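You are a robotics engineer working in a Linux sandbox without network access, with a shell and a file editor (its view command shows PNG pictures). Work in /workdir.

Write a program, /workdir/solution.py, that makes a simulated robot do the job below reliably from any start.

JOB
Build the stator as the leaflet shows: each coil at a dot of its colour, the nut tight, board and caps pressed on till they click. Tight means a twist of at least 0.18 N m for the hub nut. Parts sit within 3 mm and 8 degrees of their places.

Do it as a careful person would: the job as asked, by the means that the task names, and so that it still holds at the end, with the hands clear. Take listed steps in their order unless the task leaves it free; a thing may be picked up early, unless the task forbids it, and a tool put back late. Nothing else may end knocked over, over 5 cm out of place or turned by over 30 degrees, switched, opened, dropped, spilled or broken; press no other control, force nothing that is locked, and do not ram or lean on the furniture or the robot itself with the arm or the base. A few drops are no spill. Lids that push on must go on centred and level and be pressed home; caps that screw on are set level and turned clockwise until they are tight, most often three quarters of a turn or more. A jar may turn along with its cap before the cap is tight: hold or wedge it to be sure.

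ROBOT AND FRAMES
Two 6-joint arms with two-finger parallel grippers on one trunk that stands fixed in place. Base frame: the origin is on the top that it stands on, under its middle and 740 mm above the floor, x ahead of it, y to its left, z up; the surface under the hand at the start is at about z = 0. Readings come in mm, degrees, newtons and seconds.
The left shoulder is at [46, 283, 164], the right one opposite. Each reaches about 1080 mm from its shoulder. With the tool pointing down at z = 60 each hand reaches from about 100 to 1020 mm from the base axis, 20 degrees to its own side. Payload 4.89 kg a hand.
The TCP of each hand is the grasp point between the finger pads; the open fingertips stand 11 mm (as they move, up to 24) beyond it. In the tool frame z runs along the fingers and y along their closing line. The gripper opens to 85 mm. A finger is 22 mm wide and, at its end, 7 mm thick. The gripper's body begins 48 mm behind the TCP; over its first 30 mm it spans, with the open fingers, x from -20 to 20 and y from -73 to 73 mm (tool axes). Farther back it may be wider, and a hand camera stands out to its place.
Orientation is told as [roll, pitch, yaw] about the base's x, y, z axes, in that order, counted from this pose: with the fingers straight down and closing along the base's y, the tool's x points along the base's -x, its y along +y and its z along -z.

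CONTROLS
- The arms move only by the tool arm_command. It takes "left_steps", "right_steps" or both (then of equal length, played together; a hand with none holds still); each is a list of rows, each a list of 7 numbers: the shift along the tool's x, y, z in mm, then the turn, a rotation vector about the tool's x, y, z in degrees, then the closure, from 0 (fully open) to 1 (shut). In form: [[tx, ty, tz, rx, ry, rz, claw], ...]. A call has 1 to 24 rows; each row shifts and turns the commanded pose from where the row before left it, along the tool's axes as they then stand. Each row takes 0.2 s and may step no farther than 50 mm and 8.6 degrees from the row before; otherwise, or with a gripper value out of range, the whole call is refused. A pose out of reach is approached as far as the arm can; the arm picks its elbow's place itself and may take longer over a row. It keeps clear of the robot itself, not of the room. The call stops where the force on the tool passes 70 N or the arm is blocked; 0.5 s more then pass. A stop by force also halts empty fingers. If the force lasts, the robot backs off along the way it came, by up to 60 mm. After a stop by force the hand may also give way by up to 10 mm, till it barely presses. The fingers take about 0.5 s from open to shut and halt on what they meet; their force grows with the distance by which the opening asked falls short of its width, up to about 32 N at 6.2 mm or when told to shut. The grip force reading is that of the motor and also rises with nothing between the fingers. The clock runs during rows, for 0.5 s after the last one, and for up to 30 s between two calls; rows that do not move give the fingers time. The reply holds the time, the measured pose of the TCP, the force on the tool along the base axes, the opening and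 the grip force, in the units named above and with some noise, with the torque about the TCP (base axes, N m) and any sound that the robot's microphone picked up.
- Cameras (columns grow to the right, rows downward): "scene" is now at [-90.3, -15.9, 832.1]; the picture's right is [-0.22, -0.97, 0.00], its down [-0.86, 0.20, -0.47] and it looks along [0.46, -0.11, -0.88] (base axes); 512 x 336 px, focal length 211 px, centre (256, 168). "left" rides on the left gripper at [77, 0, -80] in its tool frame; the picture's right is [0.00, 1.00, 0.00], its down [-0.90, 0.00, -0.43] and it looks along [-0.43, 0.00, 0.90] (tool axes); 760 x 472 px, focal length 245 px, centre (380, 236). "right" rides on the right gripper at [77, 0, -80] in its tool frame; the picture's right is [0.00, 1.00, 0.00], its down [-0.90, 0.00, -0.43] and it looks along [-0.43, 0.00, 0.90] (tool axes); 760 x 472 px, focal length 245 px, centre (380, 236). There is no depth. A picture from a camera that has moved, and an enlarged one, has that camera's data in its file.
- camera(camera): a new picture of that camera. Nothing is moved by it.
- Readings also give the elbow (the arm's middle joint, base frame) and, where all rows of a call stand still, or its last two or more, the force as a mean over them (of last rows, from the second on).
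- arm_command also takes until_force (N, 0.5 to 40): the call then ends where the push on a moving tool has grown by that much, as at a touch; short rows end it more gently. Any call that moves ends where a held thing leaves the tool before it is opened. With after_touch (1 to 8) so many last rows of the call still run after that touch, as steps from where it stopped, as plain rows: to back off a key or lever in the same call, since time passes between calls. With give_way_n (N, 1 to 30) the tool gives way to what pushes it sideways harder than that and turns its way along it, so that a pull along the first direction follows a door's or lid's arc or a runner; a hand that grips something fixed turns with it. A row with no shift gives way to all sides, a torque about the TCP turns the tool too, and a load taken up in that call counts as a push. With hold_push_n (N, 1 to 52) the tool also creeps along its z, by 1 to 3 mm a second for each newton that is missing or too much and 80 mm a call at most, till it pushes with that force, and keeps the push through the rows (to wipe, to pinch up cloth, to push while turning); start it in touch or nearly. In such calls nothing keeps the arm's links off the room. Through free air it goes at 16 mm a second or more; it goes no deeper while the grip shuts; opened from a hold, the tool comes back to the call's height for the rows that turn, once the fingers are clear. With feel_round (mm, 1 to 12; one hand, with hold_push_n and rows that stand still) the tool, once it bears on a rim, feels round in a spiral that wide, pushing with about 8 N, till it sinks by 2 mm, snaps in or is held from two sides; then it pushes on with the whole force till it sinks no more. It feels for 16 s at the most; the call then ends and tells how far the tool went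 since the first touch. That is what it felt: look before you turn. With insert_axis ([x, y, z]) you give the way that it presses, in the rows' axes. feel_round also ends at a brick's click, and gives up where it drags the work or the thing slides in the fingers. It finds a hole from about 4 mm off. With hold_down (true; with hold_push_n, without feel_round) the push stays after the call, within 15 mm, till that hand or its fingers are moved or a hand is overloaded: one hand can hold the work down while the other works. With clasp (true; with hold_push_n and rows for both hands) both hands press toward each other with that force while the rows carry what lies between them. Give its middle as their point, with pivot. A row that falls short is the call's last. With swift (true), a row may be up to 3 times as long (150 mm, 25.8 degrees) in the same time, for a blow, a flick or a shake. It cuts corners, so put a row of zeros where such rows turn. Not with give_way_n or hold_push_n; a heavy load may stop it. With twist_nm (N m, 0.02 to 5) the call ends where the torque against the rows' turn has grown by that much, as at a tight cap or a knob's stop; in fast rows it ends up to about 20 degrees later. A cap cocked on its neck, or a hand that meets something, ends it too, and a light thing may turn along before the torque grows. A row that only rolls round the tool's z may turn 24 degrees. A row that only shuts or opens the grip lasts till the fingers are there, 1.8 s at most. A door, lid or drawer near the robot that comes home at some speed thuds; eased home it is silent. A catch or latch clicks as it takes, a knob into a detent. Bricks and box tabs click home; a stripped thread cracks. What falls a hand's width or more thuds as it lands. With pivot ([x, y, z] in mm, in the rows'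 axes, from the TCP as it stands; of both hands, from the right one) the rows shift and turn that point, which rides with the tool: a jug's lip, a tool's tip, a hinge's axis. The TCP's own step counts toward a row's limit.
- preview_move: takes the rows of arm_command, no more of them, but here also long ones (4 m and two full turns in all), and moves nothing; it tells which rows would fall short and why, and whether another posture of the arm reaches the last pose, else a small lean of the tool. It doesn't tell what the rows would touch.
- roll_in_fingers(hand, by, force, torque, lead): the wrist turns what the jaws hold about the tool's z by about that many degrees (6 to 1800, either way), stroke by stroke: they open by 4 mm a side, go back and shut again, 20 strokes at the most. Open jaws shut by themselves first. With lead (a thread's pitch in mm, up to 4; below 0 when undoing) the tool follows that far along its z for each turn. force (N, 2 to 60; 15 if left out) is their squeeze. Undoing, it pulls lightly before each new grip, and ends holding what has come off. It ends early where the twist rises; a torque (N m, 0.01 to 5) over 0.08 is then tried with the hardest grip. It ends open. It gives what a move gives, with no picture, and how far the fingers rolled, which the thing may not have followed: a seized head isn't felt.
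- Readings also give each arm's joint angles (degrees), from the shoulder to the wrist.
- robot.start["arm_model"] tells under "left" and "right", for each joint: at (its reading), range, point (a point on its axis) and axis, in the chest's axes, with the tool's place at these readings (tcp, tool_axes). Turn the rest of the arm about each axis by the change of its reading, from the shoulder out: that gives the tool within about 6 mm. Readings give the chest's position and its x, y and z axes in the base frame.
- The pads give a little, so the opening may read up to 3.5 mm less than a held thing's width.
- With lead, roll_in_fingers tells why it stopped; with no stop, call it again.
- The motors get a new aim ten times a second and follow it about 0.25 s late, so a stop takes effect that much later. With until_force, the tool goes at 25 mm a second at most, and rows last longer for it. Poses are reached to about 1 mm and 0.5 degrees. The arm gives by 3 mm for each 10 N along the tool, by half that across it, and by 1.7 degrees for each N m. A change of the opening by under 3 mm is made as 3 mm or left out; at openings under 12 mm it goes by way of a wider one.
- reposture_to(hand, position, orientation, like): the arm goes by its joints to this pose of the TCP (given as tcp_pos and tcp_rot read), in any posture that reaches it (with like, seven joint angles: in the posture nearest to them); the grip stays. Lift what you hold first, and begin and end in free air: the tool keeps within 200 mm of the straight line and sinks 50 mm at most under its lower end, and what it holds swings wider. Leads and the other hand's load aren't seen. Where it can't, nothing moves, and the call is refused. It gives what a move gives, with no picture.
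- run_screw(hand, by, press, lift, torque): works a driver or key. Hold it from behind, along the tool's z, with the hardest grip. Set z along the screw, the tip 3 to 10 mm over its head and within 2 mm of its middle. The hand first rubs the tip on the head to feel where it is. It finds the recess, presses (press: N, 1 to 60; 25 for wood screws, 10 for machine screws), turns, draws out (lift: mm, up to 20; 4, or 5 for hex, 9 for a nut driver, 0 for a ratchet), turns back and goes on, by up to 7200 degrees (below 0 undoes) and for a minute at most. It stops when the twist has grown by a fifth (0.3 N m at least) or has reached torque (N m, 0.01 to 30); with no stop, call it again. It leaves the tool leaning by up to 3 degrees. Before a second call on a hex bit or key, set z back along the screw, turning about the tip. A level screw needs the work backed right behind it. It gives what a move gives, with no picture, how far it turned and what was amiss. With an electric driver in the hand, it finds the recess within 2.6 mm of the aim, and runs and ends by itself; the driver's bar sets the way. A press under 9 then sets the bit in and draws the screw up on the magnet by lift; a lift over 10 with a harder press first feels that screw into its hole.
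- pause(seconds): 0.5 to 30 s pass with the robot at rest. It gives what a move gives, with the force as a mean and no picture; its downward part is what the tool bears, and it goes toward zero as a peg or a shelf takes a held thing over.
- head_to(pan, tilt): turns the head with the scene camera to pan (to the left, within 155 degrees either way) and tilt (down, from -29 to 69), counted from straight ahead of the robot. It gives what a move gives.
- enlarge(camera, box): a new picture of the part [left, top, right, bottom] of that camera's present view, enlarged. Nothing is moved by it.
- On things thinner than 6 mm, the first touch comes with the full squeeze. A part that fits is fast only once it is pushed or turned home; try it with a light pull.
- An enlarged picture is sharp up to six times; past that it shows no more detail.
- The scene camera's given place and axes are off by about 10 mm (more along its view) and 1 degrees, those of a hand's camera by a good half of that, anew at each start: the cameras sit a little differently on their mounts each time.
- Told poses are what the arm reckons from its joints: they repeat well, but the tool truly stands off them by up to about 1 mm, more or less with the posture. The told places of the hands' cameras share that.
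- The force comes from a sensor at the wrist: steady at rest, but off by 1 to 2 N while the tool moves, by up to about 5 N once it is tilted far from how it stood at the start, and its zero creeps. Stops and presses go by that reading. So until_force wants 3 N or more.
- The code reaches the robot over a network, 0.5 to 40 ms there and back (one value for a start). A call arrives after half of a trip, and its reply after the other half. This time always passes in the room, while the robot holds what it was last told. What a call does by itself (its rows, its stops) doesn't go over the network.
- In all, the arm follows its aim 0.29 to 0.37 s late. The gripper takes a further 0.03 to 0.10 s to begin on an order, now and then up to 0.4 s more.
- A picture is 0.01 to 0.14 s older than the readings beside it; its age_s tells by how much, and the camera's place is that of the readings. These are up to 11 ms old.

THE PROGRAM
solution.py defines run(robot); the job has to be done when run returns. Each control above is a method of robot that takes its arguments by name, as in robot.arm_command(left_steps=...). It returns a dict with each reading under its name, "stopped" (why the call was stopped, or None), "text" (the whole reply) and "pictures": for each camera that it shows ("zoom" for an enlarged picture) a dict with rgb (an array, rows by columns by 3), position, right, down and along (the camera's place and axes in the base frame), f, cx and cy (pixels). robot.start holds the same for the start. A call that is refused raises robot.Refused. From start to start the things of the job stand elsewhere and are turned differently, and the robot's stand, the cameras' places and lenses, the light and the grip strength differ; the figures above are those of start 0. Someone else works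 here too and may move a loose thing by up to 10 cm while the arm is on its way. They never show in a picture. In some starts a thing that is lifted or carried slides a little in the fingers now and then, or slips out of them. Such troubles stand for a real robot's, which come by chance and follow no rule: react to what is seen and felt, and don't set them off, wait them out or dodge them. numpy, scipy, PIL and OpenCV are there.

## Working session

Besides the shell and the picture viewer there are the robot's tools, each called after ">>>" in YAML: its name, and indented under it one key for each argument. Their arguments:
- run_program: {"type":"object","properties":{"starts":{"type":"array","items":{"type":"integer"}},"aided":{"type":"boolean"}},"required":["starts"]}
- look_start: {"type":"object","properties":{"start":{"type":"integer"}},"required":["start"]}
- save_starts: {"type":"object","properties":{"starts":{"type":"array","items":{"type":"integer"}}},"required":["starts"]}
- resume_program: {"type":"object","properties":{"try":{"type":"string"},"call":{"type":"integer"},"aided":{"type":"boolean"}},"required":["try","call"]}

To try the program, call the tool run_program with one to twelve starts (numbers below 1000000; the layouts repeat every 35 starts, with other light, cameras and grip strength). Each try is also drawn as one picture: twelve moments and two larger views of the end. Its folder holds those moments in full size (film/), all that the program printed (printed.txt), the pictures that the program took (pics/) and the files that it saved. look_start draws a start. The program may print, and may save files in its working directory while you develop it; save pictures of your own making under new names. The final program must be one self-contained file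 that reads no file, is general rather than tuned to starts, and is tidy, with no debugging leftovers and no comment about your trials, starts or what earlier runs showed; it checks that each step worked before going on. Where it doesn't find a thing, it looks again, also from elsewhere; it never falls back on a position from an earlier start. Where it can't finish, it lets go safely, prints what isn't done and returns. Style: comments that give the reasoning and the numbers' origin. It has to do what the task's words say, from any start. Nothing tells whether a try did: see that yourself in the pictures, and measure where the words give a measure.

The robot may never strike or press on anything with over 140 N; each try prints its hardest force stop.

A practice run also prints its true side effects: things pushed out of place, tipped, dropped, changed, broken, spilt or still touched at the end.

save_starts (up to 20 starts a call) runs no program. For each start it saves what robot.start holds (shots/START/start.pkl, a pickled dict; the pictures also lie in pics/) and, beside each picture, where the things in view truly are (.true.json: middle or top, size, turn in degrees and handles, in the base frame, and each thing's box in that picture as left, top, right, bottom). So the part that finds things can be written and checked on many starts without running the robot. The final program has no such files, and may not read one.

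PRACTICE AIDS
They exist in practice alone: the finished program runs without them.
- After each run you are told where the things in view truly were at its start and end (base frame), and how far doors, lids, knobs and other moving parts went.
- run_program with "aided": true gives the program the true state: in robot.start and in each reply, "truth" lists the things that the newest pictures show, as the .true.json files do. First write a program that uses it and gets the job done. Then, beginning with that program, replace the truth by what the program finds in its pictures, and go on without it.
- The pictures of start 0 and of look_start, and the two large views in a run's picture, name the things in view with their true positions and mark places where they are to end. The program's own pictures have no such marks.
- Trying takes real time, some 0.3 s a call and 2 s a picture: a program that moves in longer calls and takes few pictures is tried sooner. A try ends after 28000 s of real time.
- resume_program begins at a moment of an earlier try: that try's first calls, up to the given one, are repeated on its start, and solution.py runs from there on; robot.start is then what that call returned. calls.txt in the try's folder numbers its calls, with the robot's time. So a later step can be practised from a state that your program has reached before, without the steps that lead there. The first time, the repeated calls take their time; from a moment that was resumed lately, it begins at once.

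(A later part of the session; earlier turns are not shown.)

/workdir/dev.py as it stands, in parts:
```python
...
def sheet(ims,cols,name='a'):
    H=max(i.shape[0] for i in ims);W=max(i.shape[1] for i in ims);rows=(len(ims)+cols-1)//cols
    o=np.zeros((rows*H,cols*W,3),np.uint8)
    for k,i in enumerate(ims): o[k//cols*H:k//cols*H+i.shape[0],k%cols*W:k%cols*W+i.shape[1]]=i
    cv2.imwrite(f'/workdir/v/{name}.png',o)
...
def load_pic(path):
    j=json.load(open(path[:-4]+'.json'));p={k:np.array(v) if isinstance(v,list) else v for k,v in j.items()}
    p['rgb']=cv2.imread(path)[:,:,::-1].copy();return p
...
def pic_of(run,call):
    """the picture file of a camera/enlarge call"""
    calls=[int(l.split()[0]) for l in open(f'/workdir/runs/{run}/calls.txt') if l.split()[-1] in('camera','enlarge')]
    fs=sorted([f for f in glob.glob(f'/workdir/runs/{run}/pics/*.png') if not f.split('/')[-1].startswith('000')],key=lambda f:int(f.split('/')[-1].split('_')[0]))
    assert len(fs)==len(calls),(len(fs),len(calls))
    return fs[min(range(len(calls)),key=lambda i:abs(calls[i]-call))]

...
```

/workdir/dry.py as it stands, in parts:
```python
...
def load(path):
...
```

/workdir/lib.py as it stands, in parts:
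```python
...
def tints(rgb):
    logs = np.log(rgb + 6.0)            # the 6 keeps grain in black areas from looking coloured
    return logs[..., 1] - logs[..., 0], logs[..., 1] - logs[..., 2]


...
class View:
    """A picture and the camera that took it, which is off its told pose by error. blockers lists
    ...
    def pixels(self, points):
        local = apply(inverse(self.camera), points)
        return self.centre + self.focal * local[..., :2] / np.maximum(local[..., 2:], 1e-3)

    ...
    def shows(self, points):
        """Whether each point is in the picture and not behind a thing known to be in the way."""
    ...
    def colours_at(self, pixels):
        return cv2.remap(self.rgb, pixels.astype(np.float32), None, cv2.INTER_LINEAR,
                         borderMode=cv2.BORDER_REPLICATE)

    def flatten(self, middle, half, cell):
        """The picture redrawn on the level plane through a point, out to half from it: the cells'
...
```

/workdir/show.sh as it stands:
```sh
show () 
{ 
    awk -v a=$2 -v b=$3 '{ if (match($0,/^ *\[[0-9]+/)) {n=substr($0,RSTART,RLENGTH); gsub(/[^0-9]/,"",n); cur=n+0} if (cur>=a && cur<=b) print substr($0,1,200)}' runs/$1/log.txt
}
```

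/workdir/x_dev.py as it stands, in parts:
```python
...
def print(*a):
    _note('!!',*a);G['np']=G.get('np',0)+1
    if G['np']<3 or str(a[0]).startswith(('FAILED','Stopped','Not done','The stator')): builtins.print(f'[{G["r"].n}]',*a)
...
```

```bash
cd /workdir; cat fits.py; ls runs/032_start75 runs/032_start75/fits | head -20; python - <<'E'
import cv2,glob
from dev import sheet
fs=[f for f in sorted(glob.glob('runs/032_start75/fits/*.png')) if 943<int(f.split('/')[-1][:4])<960]+[f for f in sorted(glob.glob('runs/032_start77/fits/*.png')) if 800<int(f.split('/')[-1][:4])<960]
print(fs)
sheet([cv2.imread(f) for f in fs],6)
E
```

```text
import sys,glob,cv2
from dev import sheet
run=sys.argv[1];pat=sys.argv[2] if len(sys.argv)>2 else '';lo=int(sys.argv[3]) if len(sys.argv)>3 else 0;hi=int(sys.argv[4]) if len(sys.argv)>4 else 99999
fs=[f for f in sorted(glob.glob(f'runs/{run}/fits/*.png')) if any(p in f.split('/')[-1] for p in pat.split(',')) and lo<=int(f.split('/')[-1][:4])<=hi]
sheet([cv2.imread(f) for f in fs[-24:]],6 if len(fs)>4 else len(fs))
runs/032_start75:
calls.txt
film
film.png
fits
log.txt
pics
printed.txt
solution.py
states

runs/032_start75/fits:
0067_look.pkl
0067_look.png
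0078_confirm.pkl
0078_confirm.png
0080_confirm.pkl
0080_confirm.png
0084_look.pkl
0084_look.png
['runs/032_start75/fits/0946_confirm.png', 'runs/032_start75/fits/0949_look.png', 'runs/032_start75/fits/0952_confirm.png', 'runs/032_start75/fits/0955_look.png', 'runs/032_start75/fits/0958_confirm.png', 'runs/032_start77/fits/0803_hold.png', 'runs/032_start77/fits/0804_base.png', 'runs/032_start77/fits/0809_confirm.png', 'runs/032_start77/fits/0811_confirm.png', 'runs/032_start77/fits/0817_examine.png', 'runs/032_start77/fits/0953_examine.png']
```

View /workdir/v/a.png

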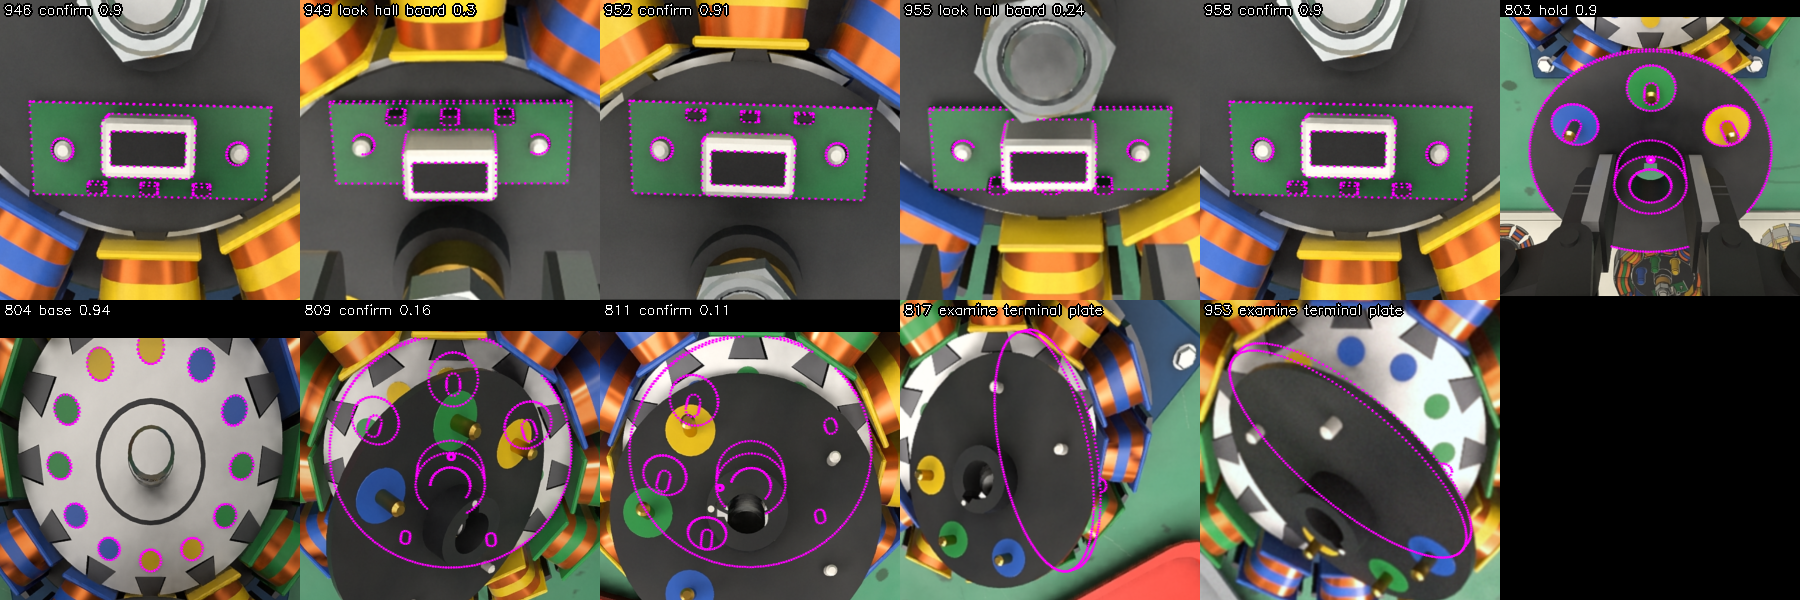

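```bash
cd /workdir; . show.sh; show 032_start78 0 175 | cut -c1-170; cat dev.py
```

```text
[20 40s 49r] right [-3.09 -1.79  1.92  0.31  0.04 -0.17] [350.12 -90.01] 0.07 0.03
[42 94s 106r] left [ -1.72   3.42 -15.38   0.24   0.43  -0.08] [350.13 -90.56] -0.23 0.03
[42 94s 107r] leaflet [592.3  -70.31] -0.48 0.75 key 179.92
[67 161s 174r] trays [(array([197.04, 128.89]), np.float64(99.64702955641393)), (array([ 250.26, -370.69]), np.float64(118.54593432415282))] 305
[67 161s 294r] seen terminal plate [416.  98.  -0.] [0. 0. 1.] 0.82
[67 161s 294r] seen yellow coil [247.  66.  28.] [-0. -0.  1.] 0.58
[67 161s 294r] seen green coil [236. 135.  28.] [0. 0. 1.] 0.55
[67 161s 294r] seen yellow coil [ 253. -449.   28.] [ 0. -0.  1.] 0.53
[67 161s 294r] seen yellow coil [150. 193.  28.] [-0.  0.  1.] 0.52
[67 161s 294r] seen yellow coil [ 251. -291.   28.] [0. 0. 1.] 0.52
[67 161s 294r] seen green coil [224. 205.  28.] [ 0. -0.  1.] 0.49
[67 161s 294r] seen green coil [ 220. -388.   28.] [-0. -0.  1.] 0.41
[67 161s 294r] seen green coil [ 186. -326.   28.] [-0. -0.  1.] 0.39
[67 161s 294r] seen blue coil [162. 123.  28.] [ 0. -0.  1.] 0.38
[67 161s 294r] seen blue coil [ 318. -413.   28.] [-0. -0.  1.] 0.34
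[71 198s 342r] examine blue coil 0.70 [ 318.54 -412.83   28.23] [-0. -0.  1.] [ 315.27 -414.1    27.87]
[71 198s 342r] examine blue coil 0.70 [ 318.54 -412.83   28.23] [-0. -0.  1.] [ 315.27 -414.1    27.87]
[71 198s 342r] seen blue coil [174.  54.  28.] [-0.  0.  1.] 0.34
[75 224s 378r] examine blue coil 0.33 [172.4   56.39  28.34] [ 0.07 -0.15  0.99] [171.35  53.38  27.89]
[75 224s 378r] examine blue coil 0.33 [172.4   56.39  28.34] [ 0.07 -0.15  0.99] [171.35  53.38  27.89]
[75 224s 378r] seen blue coil [ 284. -352.   28.] [-0.  0.  1.] 0.24
[79 250s 423r] examine blue coil 0.30 [ 279.85 -354.28   27.91] [-0.06  0.03  1.  ] [ 281.2  -353.94   27.88]
[79 250s 424r] examine blue coil 0.30 [ 279.85 -354.28   27.91] [-0.06  0.03  1.  ] [ 281.2  -353.94   27.88]
[79 250s 424r] seen blue cap [ 434. -305.    6.] [-1. -0.  0.] 0.90
[79 250s 424r] seen green cap [ 431. -192.    6.] [-1.  0. -0.] 0.89
[79 250s 424r] seen yellow cap [ 477. -283.    7.] [-1.  0. -0.] 0.88
[79 250s 424r] seen nut [ 557. -288.    6.] [ 0. -0.  1.] 0.59
[79 250s 424r] seen spacer [ 237. -178.    6.] [0. 0. 1.] 0.58
[79 250s 424r] seen hall board [401. 218.  -0.] [ 0. -0.  1.] 0.50
[106 347s 510r] trays [(array([196.85, 129.6 ]), np.float64(99.95265304010418)), (array([ 250.96, -370.57]), np.float64(118.82156235929567))] 268
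[106 347s 535r] seen blue coil [777. 244.  24.] [0. 0. 1.] 0.16
[112 388s 596r] examine blue coil 0.11 [805.53 243.76  36.32] [0.86 0.32 0.39] [774.11 243.98  23.9 ]
[112 388s 596r] examine blue coil 0.11 [805.53 243.76  36.32] [0.86 0.32 0.39] [774.11 243.98  23.9 ]
[157 582s 753r] trays [(array([196.77, 129.6 ]), np.float64(99.958269800743)), (array([ 250.9 , -370.79]), np.float64(118.77396922971425))] 246
[157 582s 781r] === seat 0 yellow coil at dot 1
[161 620s 809r] look yellow coil 0.80 [247.28  67.06  27.75] [-0.02 -0.71 -0.15  0.03  0.01 -0.08] 0.80
[168 632s 818r] grip right 22.00 [-0.06 -0.3  -0.86 -0.16 -0.56 -0.29] [0.8 0.9 0.1]
[169 635s 822r] DROPPED yellow coil [284. -60. 155.]
!! the yellow coil has left the fingers
[169 635s 822r] trouble
[172 640s 827r] confirm 0.17 [-0.11 -0.42  0.32  0.12  0.19 -1.32]
[174 645s 831r] confirm 0.31 [-0.97 -0.05 -0.52 -0.09  1.38 -0.  ]
from lib import *
import pickle,json,glob,time
np.set_printoptions(suppress=True,linewidth=160,precision=2)
def overlay(v,shape,T,im=None,col=(255,0,255),crop=None,size=420):
    if im is None: im=np.clip(v.rgb[:,:,::-1],0,255).astype(np.uint8).copy()
    ch=visible_edges(v,shape,T);u=v.pixels(apply(T,shape.points[ch]))
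    c=v.pixels(apply(T,shape.corners));lo=c.min(0);hi=c.max(0);m=(lo+hi)/2;h=(hi-lo).max()*.58;k=size/2/h
    out=cv2.warpAffine(im,np.array([[k,0,size/2-k*m[0]],[0,k,size/2-k*m[1]]]),(size,size),flags=cv2.INTER_CUBIC)
    for p in (u-m)*k+size/2: cv2.circle(out,(int(p[0]*16),int(p[1]*16)),14,col,-1,cv2.LINE_AA,4)
    return out
def sheet(ims,cols,name='a'):
    H=max(i.shape[0] for i in ims);W=max(i.shape[1] for i in ims);rows=(len(ims)+cols-1)//cols
    o=np.zeros((rows*H,cols*W,3),np.uint8)
    for k,i in enumerate(ims): o[k//cols*H:k//cols*H+i.shape[0],k%cols*W:k%cols*W+i.shape[1]]=i
    cv2.imwrite(f'/workdir/v/{name}.png',o)
def label(im,t): cv2.putText(im,t,(4,16),0,.5,(0,0,0),3);cv2.putText(im,t,(4,16),0,.5,(255,255,255),1);return im
def old_view(run,name,w=85):
    p=pickle.load(open(f'/workdir/runs/{run}/saved.pkl','rb'))[name]
    return View(p,np.ones(3,np.float32),np.load('/workdir/e0.npy'),make_pose(p['R'],p['tcp']),w)
def load_pic(path):
    j=json.load(open(path[:-4]+'.json'));p={k:np.array(v) if isinstance(v,list) else v for k,v in j.items()}
    p['rgb']=cv2.imread(path)[:,:,::-1].copy();return p
MOUNT=shift([76,0,-79.7])@turn([0,-25.5,0])@turn(Z*90)
def unpack(d): return View(d['picture'],d['gains'],d['error'],d['tool'],d['opening'])

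def unpack(d):
    if 'blockers' in d:
        v=View(d['picture'],d['gains'],d['error'],[(finger_shape(d['opening']),d['tool'])]);v.unmasked=d['unmasked'];return v
    v=View(d['picture'],d['gains'],d['error'],[(finger_shape(d['opening']),d['tool'])])
    best=None
    for side in (1,-1):
        q=backward(side,d['tool'])
        if np.isfinite(q).all():
            best=side
    v.tool=d['tool']
    return v

def pic_of(run,call):
    """the picture file of a camera/enlarge call"""
    calls=[int(l.split()[0]) for l in open(f'/workdir/runs/{run}/calls.txt') if l.split()[-1] in('camera','enlarge')]
    fs=sorted([f for f in glob.glob(f'/workdir/runs/{run}/pics/*.png') if not f.split('/')[-1].startswith('000')],key=lambda f:int(f.split('/')[-1].split('_')[0]))
    assert len(fs)==len(calls),(len(fs),len(calls))
    return fs[min(range(len(calls)),key=lambda i:abs(calls[i]-call))]

ALLK={k.name:k for g in BY_SIZE for k in g}
def fit_view(path):
    d=pickle.load(open(path,'rb'));v=View.__new__(View)
    v.rgb=d['rgb'].astype(np.float32);v.told=d['told'];v.camera=d['camera'];v.focal=d['focal'];v.centre=d['centre'];v.bench_level=d['level'];v.unmasked=d['unmasked'];v.explained={}
    a=min(d['arms'],key=lambda a:np.linalg.norm(a[0][:3,3]-v.eye));v.blockers=[(finger_shape(a[1]),a[0])]
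    return v,d
```

```bash
cd /workdir; . show.sh; grep -n -E "=== seat|DROPPED|FAILED" runs/032_start78/log.txt | cut -c1-100 | tail -22; ls t*.py; grep -l recognise_freely t*.py
```

```text
290:[1212 4183s 4353r] === seat 8 blue coil at dot 5
293:[1222 4228s 4383r] DROPPED blue coil [344. -96. 197.]
305:[1250 4286s 4435r] === seat 9 blue coil at dot 6
309:[1261 4310s 4454r] DROPPED blue coil [304. -56. 217.]
334:[1312 4466s 4614r] === seat 10 blue coil at dot 11
341:[1333 4509s 4656r] === seat 11 blue coil at dot 12
344:[1343 4533s 4674r] DROPPED blue coil [200. -20. 125.]
365:[1402 4682s 4809r] === seat 12 terminal plate
368:[1411 4701s 4823r] DROPPED terminal plate [415.  98. 171.]
388:[1553 5153s 5228r] === seat 13 spacer
395:[1570 5186s 5261r] === seat 14 nut
408:[1598 5251s 5315r] DROPPED nut [ 367. -107.  175.]
464:!! FAILED the nut could not be put in
465:[1678 5541s 5651r] === seat 15 hall board
469:[1688 5570s 5674r] DROPPED hall board [415.  21. 156.]
602:!! FAILED the hall board could not be put in
603:[2138 8310s 9013r] === seat 16 blue cap
607:[2155 8393s 9076r] DROPPED blue cap [ 438. -304.   98.]
631:[2227 8574s 9278r] === seat 17 green cap
635:[2240 8609s 9313r] DROPPED green cap [ 522. -177.  100.]
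678:[2366 8892s 9604r] === seat 18 yellow cap
686:[2386 8934s 9638r] DROPPED yellow cap [ 552. -430.  127.]
t1.py
t10.py
t11.py
t12.py
t13.py
t14.py
t15.py
t16.py
t17.py
t18.py
t19.py
t2.py
t20.py
t21.py
t22.py
t23.py
t24.py
t24b.py
t25.py
t26.py
t27.py
t28.py
t29.py
t3.py
t4.py
t5.py
t6.py
t7.py
t8.py
t9.py
tab.py
```

```bash
cd /workdir; . show.sh; show 032_start78 1150 1345 | cut -c1-150 | grep -v -E "hold|base|touch|grip"; show 032_start78 1570 1640 | cut -c1-150
```

```text
[1152 4035s 4215r] look green coil 0.37 [ 344.79 -309.14   17.53] [ 0.07  0.53  1.31  0.05 -0.02 -0.13] 0.37
[1166 4069s 4243r] down 0.21 [ 2.  -0.3  0.9]
[1170 4079s 4251r] look green coil 0.75 [ 470.13 -409.85   23.83] [  0.38   0.22   0.07 179.97  -1.73   0.07] 0.75
   [1178] arm_command stopped=None heard=thud
[1178 4096s 4265r] DROPPED green coil [349. -25. 163.]
!! the green coil has left the fingers
[1178 4096s 4265r] trouble
[1181 4101s 4269r] confirm 0.40 [-0.6   0.59  0.03 -0.98  0.21  0.63]
[1183 4106s 4273r] confirm 0.45 [ 1.1   0.61 -0.24 -1.69  0.1   0.96]
[1212 4183s 4336r] trays [(array([196.98, 129.52]), np.float64(100.0190387719287)), (array([ 250.62, -370.38]), np.float64(118.82589260795365))] 321
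[1212 4183s 4353r] seen blue coil [ 319. -414.   28.] [-0. -0.  1.] 0.42
[1212 4183s 4353r] === seat 8 blue coil at dot 5
[1214 4211s 4370r] look blue coil 0.73 [162.61 122.7   27.76] [-0.18  0.07 -0.14  0.14  0.07 -0.2 ] 0.73
[1222 4228s 4383r] DROPPED blue coil [344. -96. 197.]
!! the blue coil has left the fingers
[1222 4228s 4383r] trouble
[1225 4232s 4386r] confirm 0.23 [-0.42  0.17 -0.07 -0.03 -0.91  0.72]
[1227 4237s 4390r] confirm 0.10 [1.39 0.98 0.2  0.07 0.12 1.29]
[1229 4241s 4396r] seen blue coil [322. -62.  97.] [-0.  0.  1.] 0.52
[1231 4248s 4402r] look blue coil 0.66 [ 284.94 -352.08   27.82] [ 0.35 -1.13 -0.08  0.06  0.07 -0.53] 0.66
[1250 4286s 4435r] confirm 0.95 [-0.24  0.08  0.19  0.08  0.25 -0.52]
[1250 4286s 4435r] === seat 9 blue coil at dot 6
[1253 4293s 4441r] look blue coil 0.69 [174.55  53.91  27.74] [ 0.18  0.72 -0.13  0.06  0.01  0.67] 0.69
   [1261] arm_command stopped=None heard=thud
[1261 4310s 4454r] DROPPED blue coil [304. -56. 217.]
!! the blue coil has left the fingers
[1261 4310s 4454r] trouble
[1264 4314s 4457r] confirm 0.26 [-1.19  1.49  0.04 -0.05 -0.02  0.04]
[1266 4319s 4461r] confirm 0.13 [-0.43 -1.31 -0.14 -0.21  0.29 -3.47]
[1268 4323s 4467r] seen blue coil [214.  -6.  18.] [-1. -0. -0.] 0.61
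[1268 4323s 4467r] seen blue coil [322. -62.  97.] [ 0. -0.  1.] 0.39
[1272 4335s 4501r] examine blue coil 0.72 [321.43 -61.83  97.91] [-0. -0.  1.] [322.02 -65.13  96.89]
[1272 4335s 4501r] examine blue coil 0.72 [321.43 -61.83  97.91] [-0. -0.  1.] [322.02 -65.13  96.89]
[1274 4364s 4517r] look blue coil 0.72 [321.87 -61.98  97.79] [ 0.13  0.45 -0.12  0.01 -0.12 -0.05] 0.03
   [1282] arm_command stopped=stopped in row 4 (left hand): the held thing left the tool; the commanded pose is now the measured one heard=None
!! the blue coil has left the fingers
[1282 4377s 4525r] trouble
[1285 4382s 4528r] confirm 0.27 [-1.22  1.24  0.03 -0.13 -0.17 -0.1 ]
[1287 4387s 4531r] confirm 0.15 [-0.53 -0.81  0.05  0.18 -0.42 -5.11]
[1289 4391s 4536r] seen blue coil [323. -63.  97.] [0. 0. 1.] 0.37
[1293 4402s 4566r] examine blue coil 0.68 [322.74 -62.5   97.2 ] [ 0. -0.  1.] [322.7  -65.81  96.88]
[1293 4402s 4566r] examine blue coil 0.68 [322.74 -62.5   97.2 ] [ 0. -0.  1.] [322.7  -65.81  96.88]
[1295 4432s 4582r] look blue coil 0.71 [ 318.24 -413.82   27.91] [ 0.62 -0.02  0.03  0.05 -0.   -0.38] 0.71
[1312 4466s 4614r] confirm 0.97 [-0.7  -0.21 -0.21  0.09  0.16  0.39]
[1312 4466s 4614r] === seat 10 blue coil at dot 11
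[1314 4471s 4619r] look blue coil 0.72 [322.69 -62.82  97.12] [ 0.32 -0.03 -0.08  0.09 -0.03 -0.08] 0.03
[1333 4509s 4656r] confirm 0.86 [-0.5  -0.71 -0.12  0.18  0.24 -0.72]
[1333 4509s 4656r] === seat 11 blue coil at dot 12
[1335 4516s 4662r] look blue coil 0.42 [214.24  -7.82  17.55] [ 0.05 -0.29 -1.41 -0.05 -0.03 -0.02] 0.42
[1343 4533s 4674r] DROPPED blue coil [200. -20. 125.]
!! the blue coil has left the fingers
[1343 4533s 4674r] trouble
[1570 5186s 5261r] confirm 0.96 [-0.25 -0.1   0.04 -0.02 -0.4   0.1 ]
[1570 5186s 5261r] === seat 14 nut
[1573 5195s 5267r] look nut 0.66 [ 556.44 -287.19    5.71] [ 0.32  0.96  0.11  0.01 -0.08  1.56] 0.66
[1580 5208s 5275r] grip left 22.00 [ 0.7  -0.15  0.31  0.31 -0.2   0.33] [-0.9 -0.2 -0.2]
   [1581] arm_command stopped=stopped in row 15 (left hand): the held thing left the tool; the commanded pose is now the measured one heard=thud
!! the nut has left the fingers
[1581 5211s 5279r] trouble
[1584 5217s 5285r] seen yellow cap [ 476. -283.    7.] [-1.  0.  0.] 0.83
[1584 5217s 5285r] seen green cap [ 430. -192.    6.] [-1.  0.  0.] 0.76
[1588 5226s 5296r] examine green cap 0.79 [ 429.88 -191.36    6.57] [0.02 1.   0.06] [ 432.06 -192.37    6.5 ]
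[1588 5226s 5296r] examine green cap 0.79 [ 429.88 -191.36    6.57] [0.02 1.   0.06] [ 432.06 -192.37    6.5 ]
[1588 5226s 5296r] seen nut [ 476. -212.    6.] [-0. -0.  1.] 0.51
[1590 5235s 5303r] look nut 0.65 [ 475.35 -211.76    5.7 ] [ 0.16  0.55  0.11 -0.08 -0.05 -3.15] 0.65
[1597 5247s 5311r] grip left 22.00 [-0.39 -0.8   0.2   0.1  -0.4  -0.18] [ 0.1 -0.2 -0.2]
[1598 5251s 5315r] DROPPED nut [ 367. -107.  175.]
!! the nut has left the fingers
[1598 5251s 5315r] trouble
[1601 5255s 5327r] confirm 0.54 [ 1.25 -1.21 -0.06 -0.01 -0.09 50.93]
[1603 5267s 5335r] seen green cap [ 430. -192.    7.] [-1. -0.  0.] 0.86
[1605 5271s 5339r] look nut 0.08 [349.76 -92.9  108.33] [ 2.06  3.19 -0.    0.    0.    0.  ] 0.03
!! the nut is not at [349. -89. 108.]
[1605 5271s 5339r] trouble
[1608 5276s 5352r] confirm 0.53 [ 0.88 -1.04  0.07  0.18  0.16  9.61]
[1610 5288s 5360r] look nut 0.04 [346.52 -92.46 104.46] [ 2.88  2.54 -0.02  0.    0.    0.  ] 0.02
!! the nut is not at [349. -89. 104.]
[1610 5288s 5360r] trouble
[1613 5293s 5373r] confirm 0.48 [-0.36 -0.95 -0.03  0.02 -0.05 29.99]
[1616 5310s 5384r] look nut 0.05 [345.96 -88.95 106.36] [ 3.32 -2.64 -0.02  0.    0.    0.  ] 0.03
!! the nut is not at [350. -90. 106.]
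[1616 5310s 5384r] trouble
[1619 5315s 5397r] confirm 0.47 [ 0.8   1.73 -0.37 -0.12 -0.03 39.87]
[1621 5328s 5405r] look nut 0.06 [349.62 -86.23 104.03] [-4.33 -4.2   0.01  0.    0.    0.  ] 0.04
!! the nut is not at [349. -92. 104.]
[1621 5328s 5405r] trouble
[1624 5333s 5417r] confirm 0.48 [ 0.51  1.   -0.17 -0.02 -0.04 -0.26]
[1626 5344s 5424r] look nut 0.07 [351.71 -93.91 104.23] [-2.4   2.4   0.01  0.    0.    0.  ] 0.05
!! the nut is not at [349. -92. 104.]
[1626 5344s 5424r] trouble
[1629 5349s 5436r] confirm 0.44 [ 0.73  0.61 -0.19  0.    0.06 20.71]
[1631 5362s 5452r] confirm 0.54 [ 0.05 -1.06  0.04  0.18  0.16  0.09]
[1638 5398s 5478r] look nut 0.10 [349.55 -90.86 110.  ] [  0.23   1.46   5.57 -52.25  90.99 -91.43] 0.10
!! the nut is not at [350. -89. 104.]
[1638 5398s 5478r] trouble
```

```bash
cd /workdir; python - <<'E'
import cv2,glob
from dev import sheet
fs=sorted(glob.glob('runs/032_start78/fits/*.png'))
n=lambda f:int(f.split('/')[-1][:4])
fs=[f for f in fs if n(f)<162]+[f for f in fs if 1212<n(f)<1225]+[f for f in fs if 1570<n(f)<1625]
sheet([cv2.imread(f) for f in fs[:24]],6)
E
```

```text
(no output)
```

View /workdir/v/a.png

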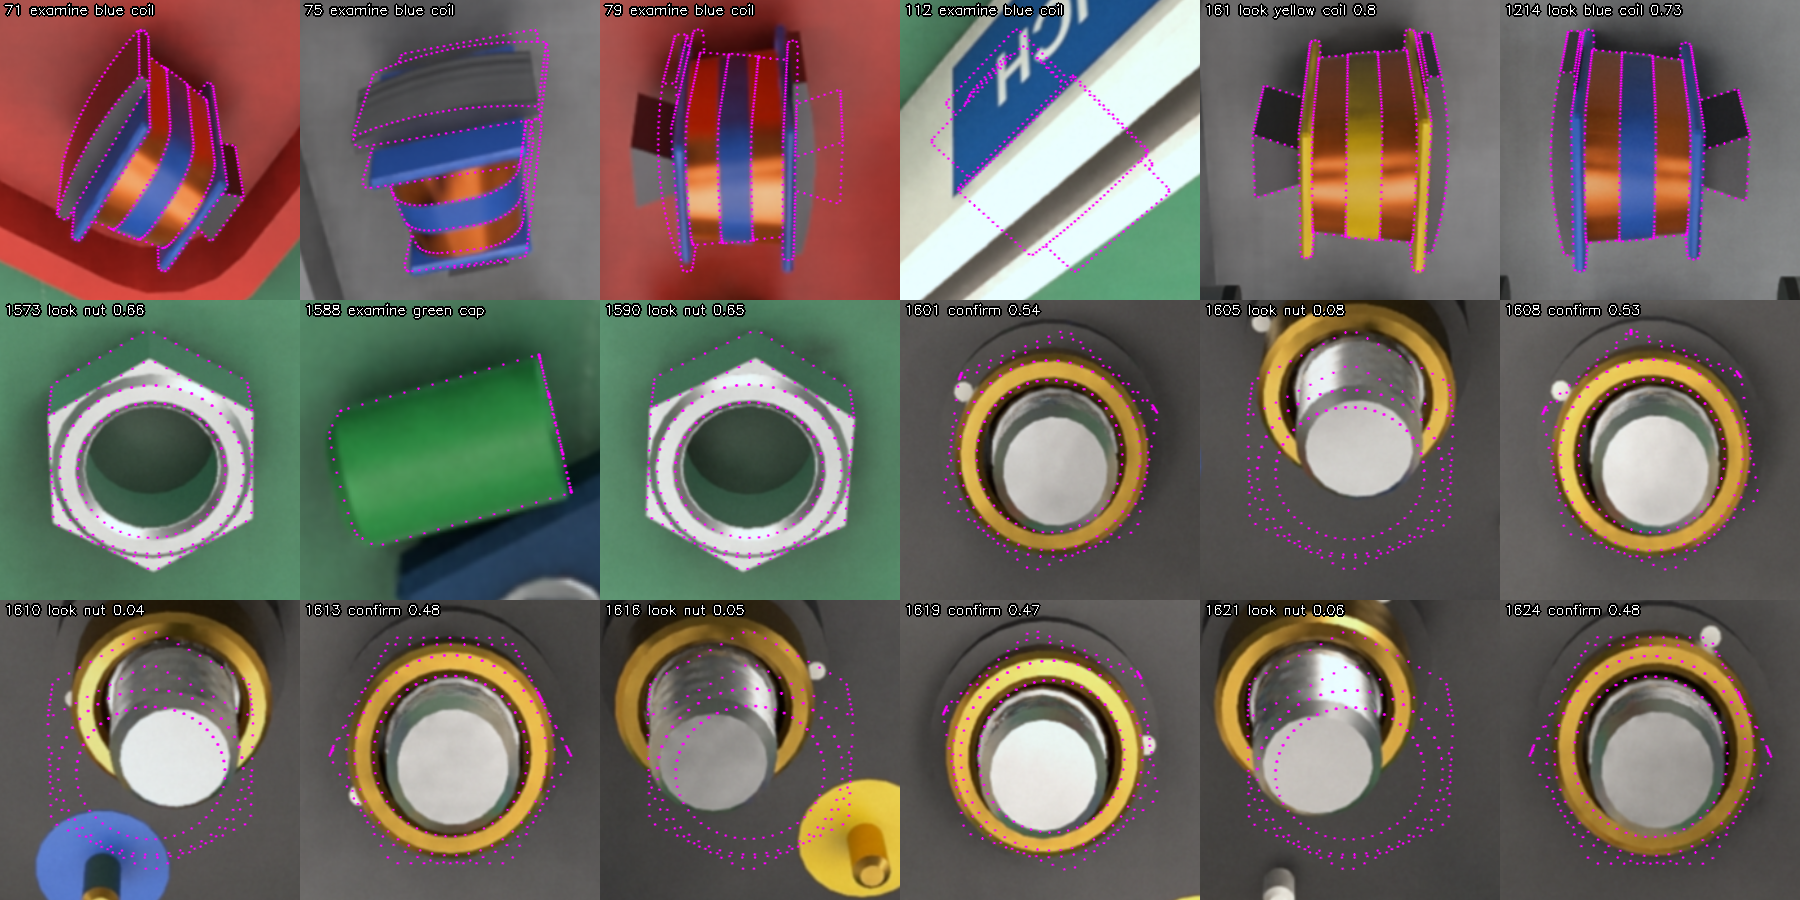

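```bash
cd /workdir; . show.sh; show 032_start78 1678 1800 | cut -c1-150; cat t23.py; cat dry.py | head -40
```

```text
[1678 5541s 5651r] confirm 0.59 [ 1.    1.13  0.08 -0.03  0.08 18.66]
!! FAILED the nut could not be put in
[1678 5541s 5651r] === seat 15 hall board
[1680 5553s 5660r] look hall board 0.62 [400.54 218.83   0.11] [-1.24  0.3   0.12  0.05 -0.03  0.27] 0.62
[1687 5566s 5670r] grip right 20.00 [ 0.56 -0.16  1.02 -0.02  0.36  0.32] [ 1.1 -0.9 -0.1]
   [1688] arm_command stopped=None heard=thud
[1688 5570s 5674r] DROPPED hall board [415.  21. 156.]
!! the hall board has left the fingers
[1688 5570s 5674r] trouble
[1693 5587s 5698r] seen hall board [264.  42.  15.] [ 0.9  0.  -0.4] 0.15
[1697 5603s 5747r] examine hall board 0.11 [278.64  29.62  12.47] [ 0.91  0.2  -0.36] [266.85  42.68  11.11]
[1697 5603s 5747r] examine hall board 0.11 [278.64  29.62  12.47] [ 0.91  0.2  -0.36] [266.85  42.68  11.11]
[1722 5695s 5810r] trays [(array([193.92, 140.06]), np.float64(100.74404343950249)), (array([ 250.92, -370.51]), np.float64(118.80811246460063))] 335
[1722 5695s 5853r] seen hall board [ -56. -187.   11.] [ 0.9  0.  -0.4] 0.19
[1727 5737s 5908r] examine hall board 0.09 [ -52.82 -209.48  -32.43] [0.03 0.99 0.1 ] [ -55.06 -190.18    7.11]
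[1727 5737s 5908r] examine hall board 0.09 [ -52.82 -209.48  -32.43] [0.03 0.99 0.1 ] [ -55.06 -190.18    7.11]
[1727 5737s 5908r] seen hall board [ 795. -735.   11.] [ 0.9  0.  -0.4] 0.18
[1737 5807s 5980r] examine hall board 0.18 [ 782.93 -759.59    3.03] [ 0.25 -0.93  0.28] [ 794.96 -732.24    7.11]
[1737 5807s 5980r] examine hall board 0.18 [ 782.93 -759.59    3.03] [ 0.25 -0.93  0.28] [ 794.96 -732.24    7.11]
[1737 5807s 5980r] seen hall board [251. 257.  29.] [ 0.9  0.  -0.4] 0.17
[1742 5853s 6038r] examine hall board 0.11 [251.24 262.94  12.68] [0.92 0.34 0.21] [248.9  254.71  25.11]
[1742 5853s 6038r] examine hall board 0.11 [251.24 262.94  12.68] [0.92 0.34 0.21] [248.9  254.71  25.11]
[1742 5853s 6038r] seen hall board [137. 240.  15.] [ 0.9  0.  -0.4] 0.16
[1746 5892s 6092r] examine hall board 0.09 [110.68 250.85  12.75] [ 0.91  0.31 -0.27] [140.4  240.36  11.11]
[1746 5892s 6092r] examine hall board 0.09 [110.68 250.85  12.75] [ 0.91  0.31 -0.27] [140.4  240.36  11.11]
[1746 5892s 6092r] seen hall board [145.  19.  29.] [ 0.9  0.  -0.4] 0.16
[1750 5933s 6148r] examine hall board 0.12 [148.98   8.72  13.32] [ 0.81  0.57 -0.15] [147.    21.3   25.11]
[1750 5933s 6148r] examine hall board 0.12 [148.98   8.72  13.32] [ 0.81  0.57 -0.15] [147.    21.3   25.11]
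[1750 5933s 6148r] seen hall board [ 796. -368.   11.] [ 0.9  0.  -0.4] 0.16
[1756 5981s 6213r] examine hall board 0.17 [ 786.02 -417.1    -8.36] [ 0.99 -0.    0.13] [ 796.41 -371.27    7.11]
[1756 5981s 6213r] examine hall board 0.17 [ 786.02 -417.1    -8.36] [ 0.99 -0.    0.13] [ 796.41 -371.27    7.11]
[1756 5981s 6213r] seen hall board [275. 109.  15.] [ 0.9  0.  -0.4] 0.16
[1761 6023s 6275r] examine hall board 0.19 [299.31  67.74  10.64] [ 0.87 -0.23 -0.44] [272.59 111.46  11.11]
[1761 6023s 6275r] examine hall board 0.19 [299.31  67.74  10.64] [ 0.87 -0.23 -0.44] [272.59 111.46  11.11]
[1761 6023s 6275r] seen hall board [ 796. -780.   11.] [ 0.9  0.  -0.4] 0.16
[1767 6071s 6333r] examine hall board 0.19 [ 782.78 -810.23    8.5 ] [0.74 0.64 0.21] [ 795.87 -776.58    7.11]
[1767 6071s 6333r] examine hall board 0.19 [ 782.78 -810.23    8.5 ] [0.74 0.64 0.21] [ 795.87 -776.58    7.11]
[1795 6180s 6411r] trays [(array([193.87, 139.95]), np.float64(100.73099719385664)), (array([ 250.74, -369.76]), np.float64(118.91014213526903))] 270
[1795 6180s 6461r] seen hall board [ -55. -366.   11.] [ 0.9  0.  -0.4] 0.18
import dry
from dry import *
def view_of(b,run,call):
    f=pic_of(run,call);p=load_pic(f)
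    arm=min(b.arms,key=lambda a:0 if a.name in json.dumps(json.load(open(f[:-4]+'.json'))) else 1)
    return p,f
for run,st,calls,side,gone in [('031_start61',11,(346,349),1,(279.9,-479)),('031_start63',11,(420,422),1,(99,211)),('031_start59',7,(253,256),0,(333,324))]:
    b=load(f'runs/{run}/states/{st}.pkl');d=pickle.load(open(f'runs/{run}/states/{st}.pkl','rb'))
    if run.endswith('63'): b.loose=[p for p in b.loose if p.kind.name!='blue coil']
    b.forget(np.array([*gone,0.]),20)
    miss=Workplace.missing(b);print(run,[k.name for k in miss])
    ims=[]
    for c in calls:
        p=load_pic(pic_of(run,c));a=d['arms'][side]
        v=View(p,a['gains'],a['camera_error']);v.blockers=[(finger_shape(35),v.told@inverse(a['mount']))]
        t=time.time();n=b.news(v);t1=time.time()-t
        s=spot_parts(n,miss,b.terrain(),True)
        print(c,round(t1,1),round(time.time()-t,1),[(x[2].kind.name,round(x[1],2),x[2].pose[:3,3].round(),x[2].pose[2,:3].round(1)) for x in s])
        im=np.clip(v.rgb[:,:,::-1],0,255).astype(np.uint8).copy()
        for x in s:
            for q in v.pixels(apply(x[2].pose,x[2].kind.shape.points[visible_edges(v,x[2].kind.shape,x[2].pose)])): im[int(q[1]),int(q[0])]=(255,0,255)
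        ims.append(im)
    globals().setdefault('A',[]).extend(ims)
sheet(A,2)
"""planner dry run: perfect arms, no pictures"""
import lib,sys,io,contextlib,collections
from dev import *
ALLK={k.name:k for g in BY_SIZE for k in g}
class R:
    Refused=KeyError
    start=pickle.load(open('shots/0/start.pkl','rb'))
S=collections.Counter()
def follow(a,poses,**o):
    q=backward(a.side,np.array(poses));assert np.isfinite(q).all(),'unreachable row'
    S['rows']+=len(poses);a.pose=a.aim=poses[-1];a.joints=q[-1]
    a.opening=a.hold.grip.width if a.hold else (a.opening_asked if a.opening_asked>=a.opening else a.opening_asked+7*(len(poses)==2 and not o))
    return dict(stopped=None)
Arm.follow=follow;Arm.would_reach=lambda a,p:True
class Dry(Builder):
    def look_again(s,plan): pass
    def check_hold(s,arm): pass
    def measure_base(s,arm,seat): return s.base(seat)[1]
    def drive_home(s,arm,seat,end):
        arm.follow([end@inverse(arm.hold.pose)]);s.let_go(arm);s.withdraw(arm);s.seated[seat]=Part(seat.kind,end)
    def put_down(s,arm,end):
        S['relay '+arm.hold.kind.name.split()[-1]]+=1;kind=arm.hold.kind;tool=end@inverse(arm.hold.pose)
        s.go(arm,s.above(arm,tool));arm.follow([tool]);s.let_go(arm);s.loose.append(Part(kind,end));s.withdraw(arm)
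    def pick(s,plan):
        a=plan.arm;a.follow([plan.tool]);a.hold=plan.hold;a.opening=plan.hold.grip.width;a.opening_asked=a.opening-7;s.loose.remove(plan.part)
    def search(s,*a): pass
    def check_seat(s,*a): pass
    def missing(s): return []
def load(path):
    d=pickle.load(open(path,'rb'));b=Dry(R())
    b.hub,b.leaflet,b.trays,b.spots=d['hub'],d['leaflet'],d['trays'],d['spots']
    b.ground=cv2.imdecode(d['ground'],-1).astype(np.int16);
    for front, height in ((-800, LOOSE), (-670, 0)): cv2.fillConvexPoly(b.ground, cv2.convexHull(map_cells(apply(b.leaflet, box((front, RAIL), (-700, 700), (0, 0))))[:, ::-1].astype(np.int32)), height)
    b.fixtures=[(MAST_FOOT,np.eye(4)),(HUB,b.hub),(LEAFLET,b.leaflet)]
    b.loose=[Part(ALLK[n],T) for n,T in d['loose']];b.seated={SEATS[i]:Part(SEATS[i].kind,T) for i,T in d['seated']}
    for a,x in zip(b.arms,d['arms']):
        for k in('pose','aim','joints','opening','opening_asked'): setattr(a,k,x[k])
    return b
def dry(path):
    S.clear();t=time.time();b=load(path);o=io.StringIO();fails=[]
```

```bash
cd /workdir; python - <<'E'
from dev import *
ims=[]
for c in (1691,1693):
    f=pic_of('032_start78',c);p=load_pic(f);v=View(p,np.ones(3,np.float32));u=v.pixels(np.array([433,71,7.]));print(f,u)
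    im=cv2.imread(f);cv2.circle(im,tuple(u.astype(int)),40,(255,0,255),1);ims.append(im)
    ims.append(cv2.resize(im[int(u[1])-47:int(u[1])+47,int(u[0])-76:int(u[0])+76],None,fx=5,fy=5,interpolation=cv2.INTER_CUBIC))
sheet(ims,2)
E
sed -n 1,179p src/20_shapes.py | grep -n -A12 "^BOARD"
```

```text
/workdir/runs/032_start78/pics/1768_zoom.png [385.79 293.58]
/workdir/runs/032_start78/pics/1770_zoom.png [316.68 209.35]
168:BOARD = Shape([("green", box((-10, 10), (-27, 27), (0, 1.55))),
169-               ("pale", box((-4, 8), (-10, 10), (1.55, 14.6), 0.9)),
170-               ("dark", box((-1.5, 5.5), (-8, 8), (14.55, 14.7)))]
171-              + [("hole", spot(2.5, 1.55, (0, y))) for y in PINS[:, 1]]
172-              + [("dark", box((-8.7, -6.8), (y - 1.9, y + 1.9), (1.55, 6.4))) for y in (-12, 0, 12)])
173-
174-
175-def cap_shape(colour):
176-    """The closed, chamfered end is up."""
177-    return Shape([(colour, lathe([(6.5, -10.5), (6.5, 9.05), (5.1, 10.5)])), ("hole", spot(2.9, -10.5))])
178-
179-
```

View /workdir/v/a.png

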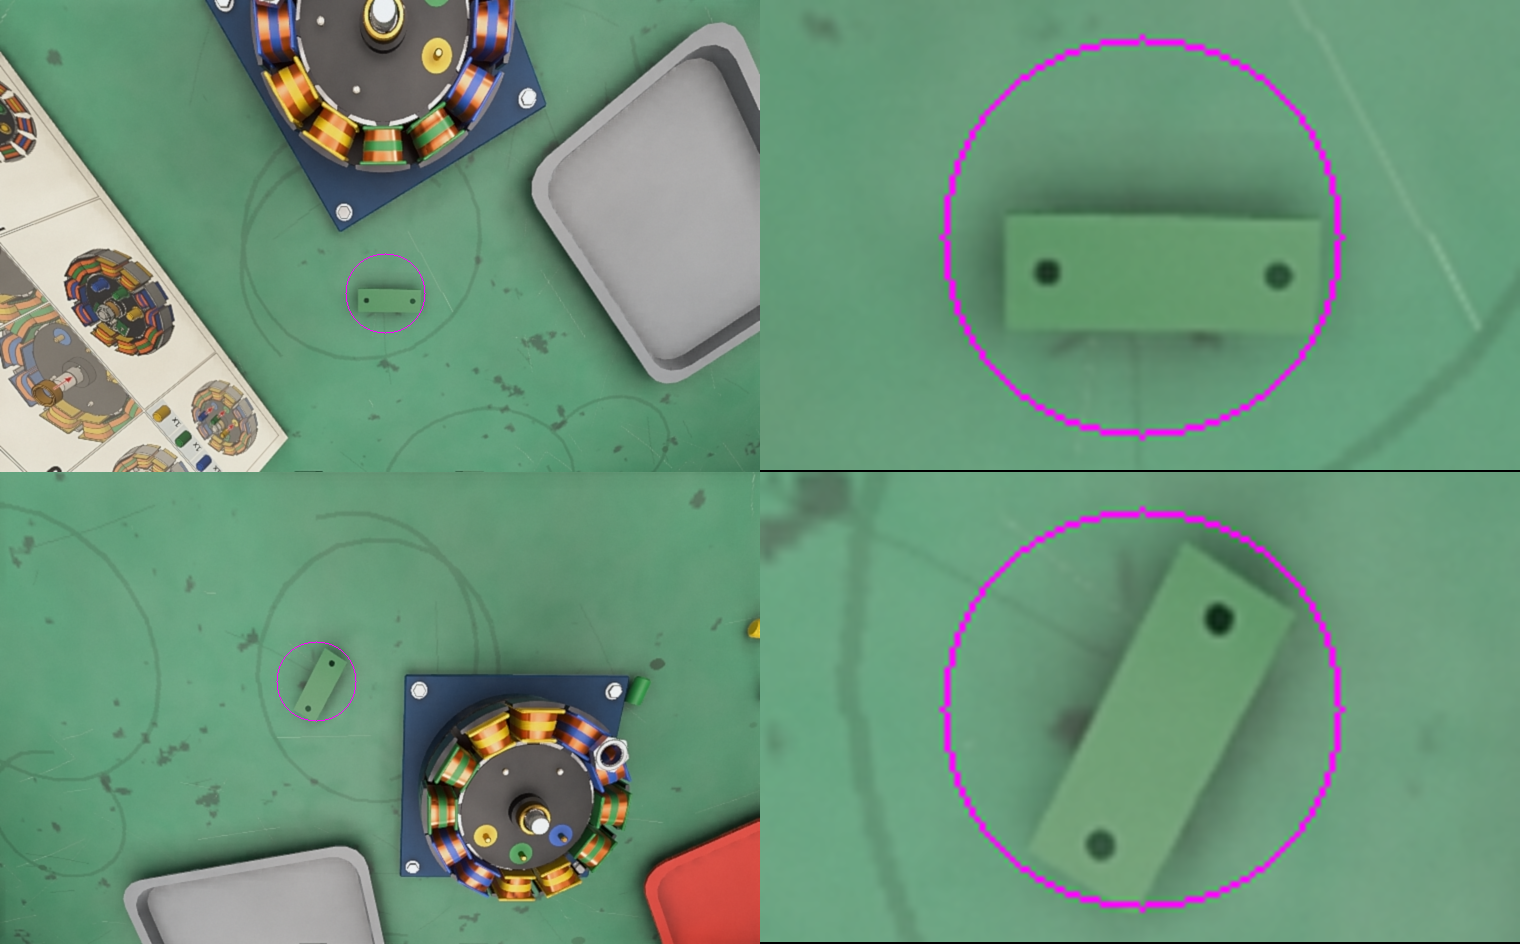

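```bash
cd /workdir; python - <<'E'
from dev import *
d=pickle.load(open('runs/032_start78/states/15.pkl','rb'))
ims=[]
calls=[int(l.split()[0]) for l in open(f'/workdir/runs/032_start78/calls.txt') if l.split()[-1] in('camera','enlarge')]
for c in [c for c in calls if 1690<c<2138]:
    f=pic_of('032_start78',c);p=load_pic(f)
    j=json.load(open(f[:-4]+'.json'))
    v=View(p,d['arms'][0]['gains']);P=np.array([433,71,14.]);u=v.pixels(P)
    if not v.shows(P[None])[0] or np.linalg.norm(v.eye-P)>700: continue
    places,maps,seen=v.flatten(P,50,0.5);rgb=v.colours_at(v.pixels(places));a,b=tints(rgb)
    if len(ims)<24: ims+= [np.clip(rgb[:,:,::-1],0,255).astype(np.uint8),cv2.applyColorMap(np.clip((b-0.1)*500,0,255).astype(np.uint8),2),cv2.applyColorMap(np.clip((a-0.2)*500,0,255).astype(np.uint8),2)]
    print(c,np.median(a[92:108,92:108]).round(2),np.median(b[92:108,92:108]).round(2),np.median(a).round(2),np.median(b).round(2))
sheet(ims,6)
print(j.keys())
E
```

```text
1691 0.48 0.29 0.47 0.19
1693 0.42 0.25 0.44 0.18
1710 0.62 0.36 0.53 0.21
1712 0.52 0.31 0.45 0.18
1776 0.65 0.38 0.52 0.21
1782 0.45 0.26 0.49 0.2
1851 0.7 0.4 0.55 0.22
1859 0.72 0.48 0.48 0.26
1929 0.69 0.39 0.55 0.22
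1931 0.59 0.34 0.46 0.18
1951 0.42 0.32 0.42 0.24
1953 0.83 0.52 0.49 0.26
1955 0.5 0.27 0.52 0.27
1957 0.59 0.42 0.46 0.25
2068 0.69 0.4 0.55 0.22
2076 0.71 0.48 0.47 0.26
dict_keys(['position', 'right', 'down', 'along', 'f', 'cx', 'cy', 'age_s'])
```

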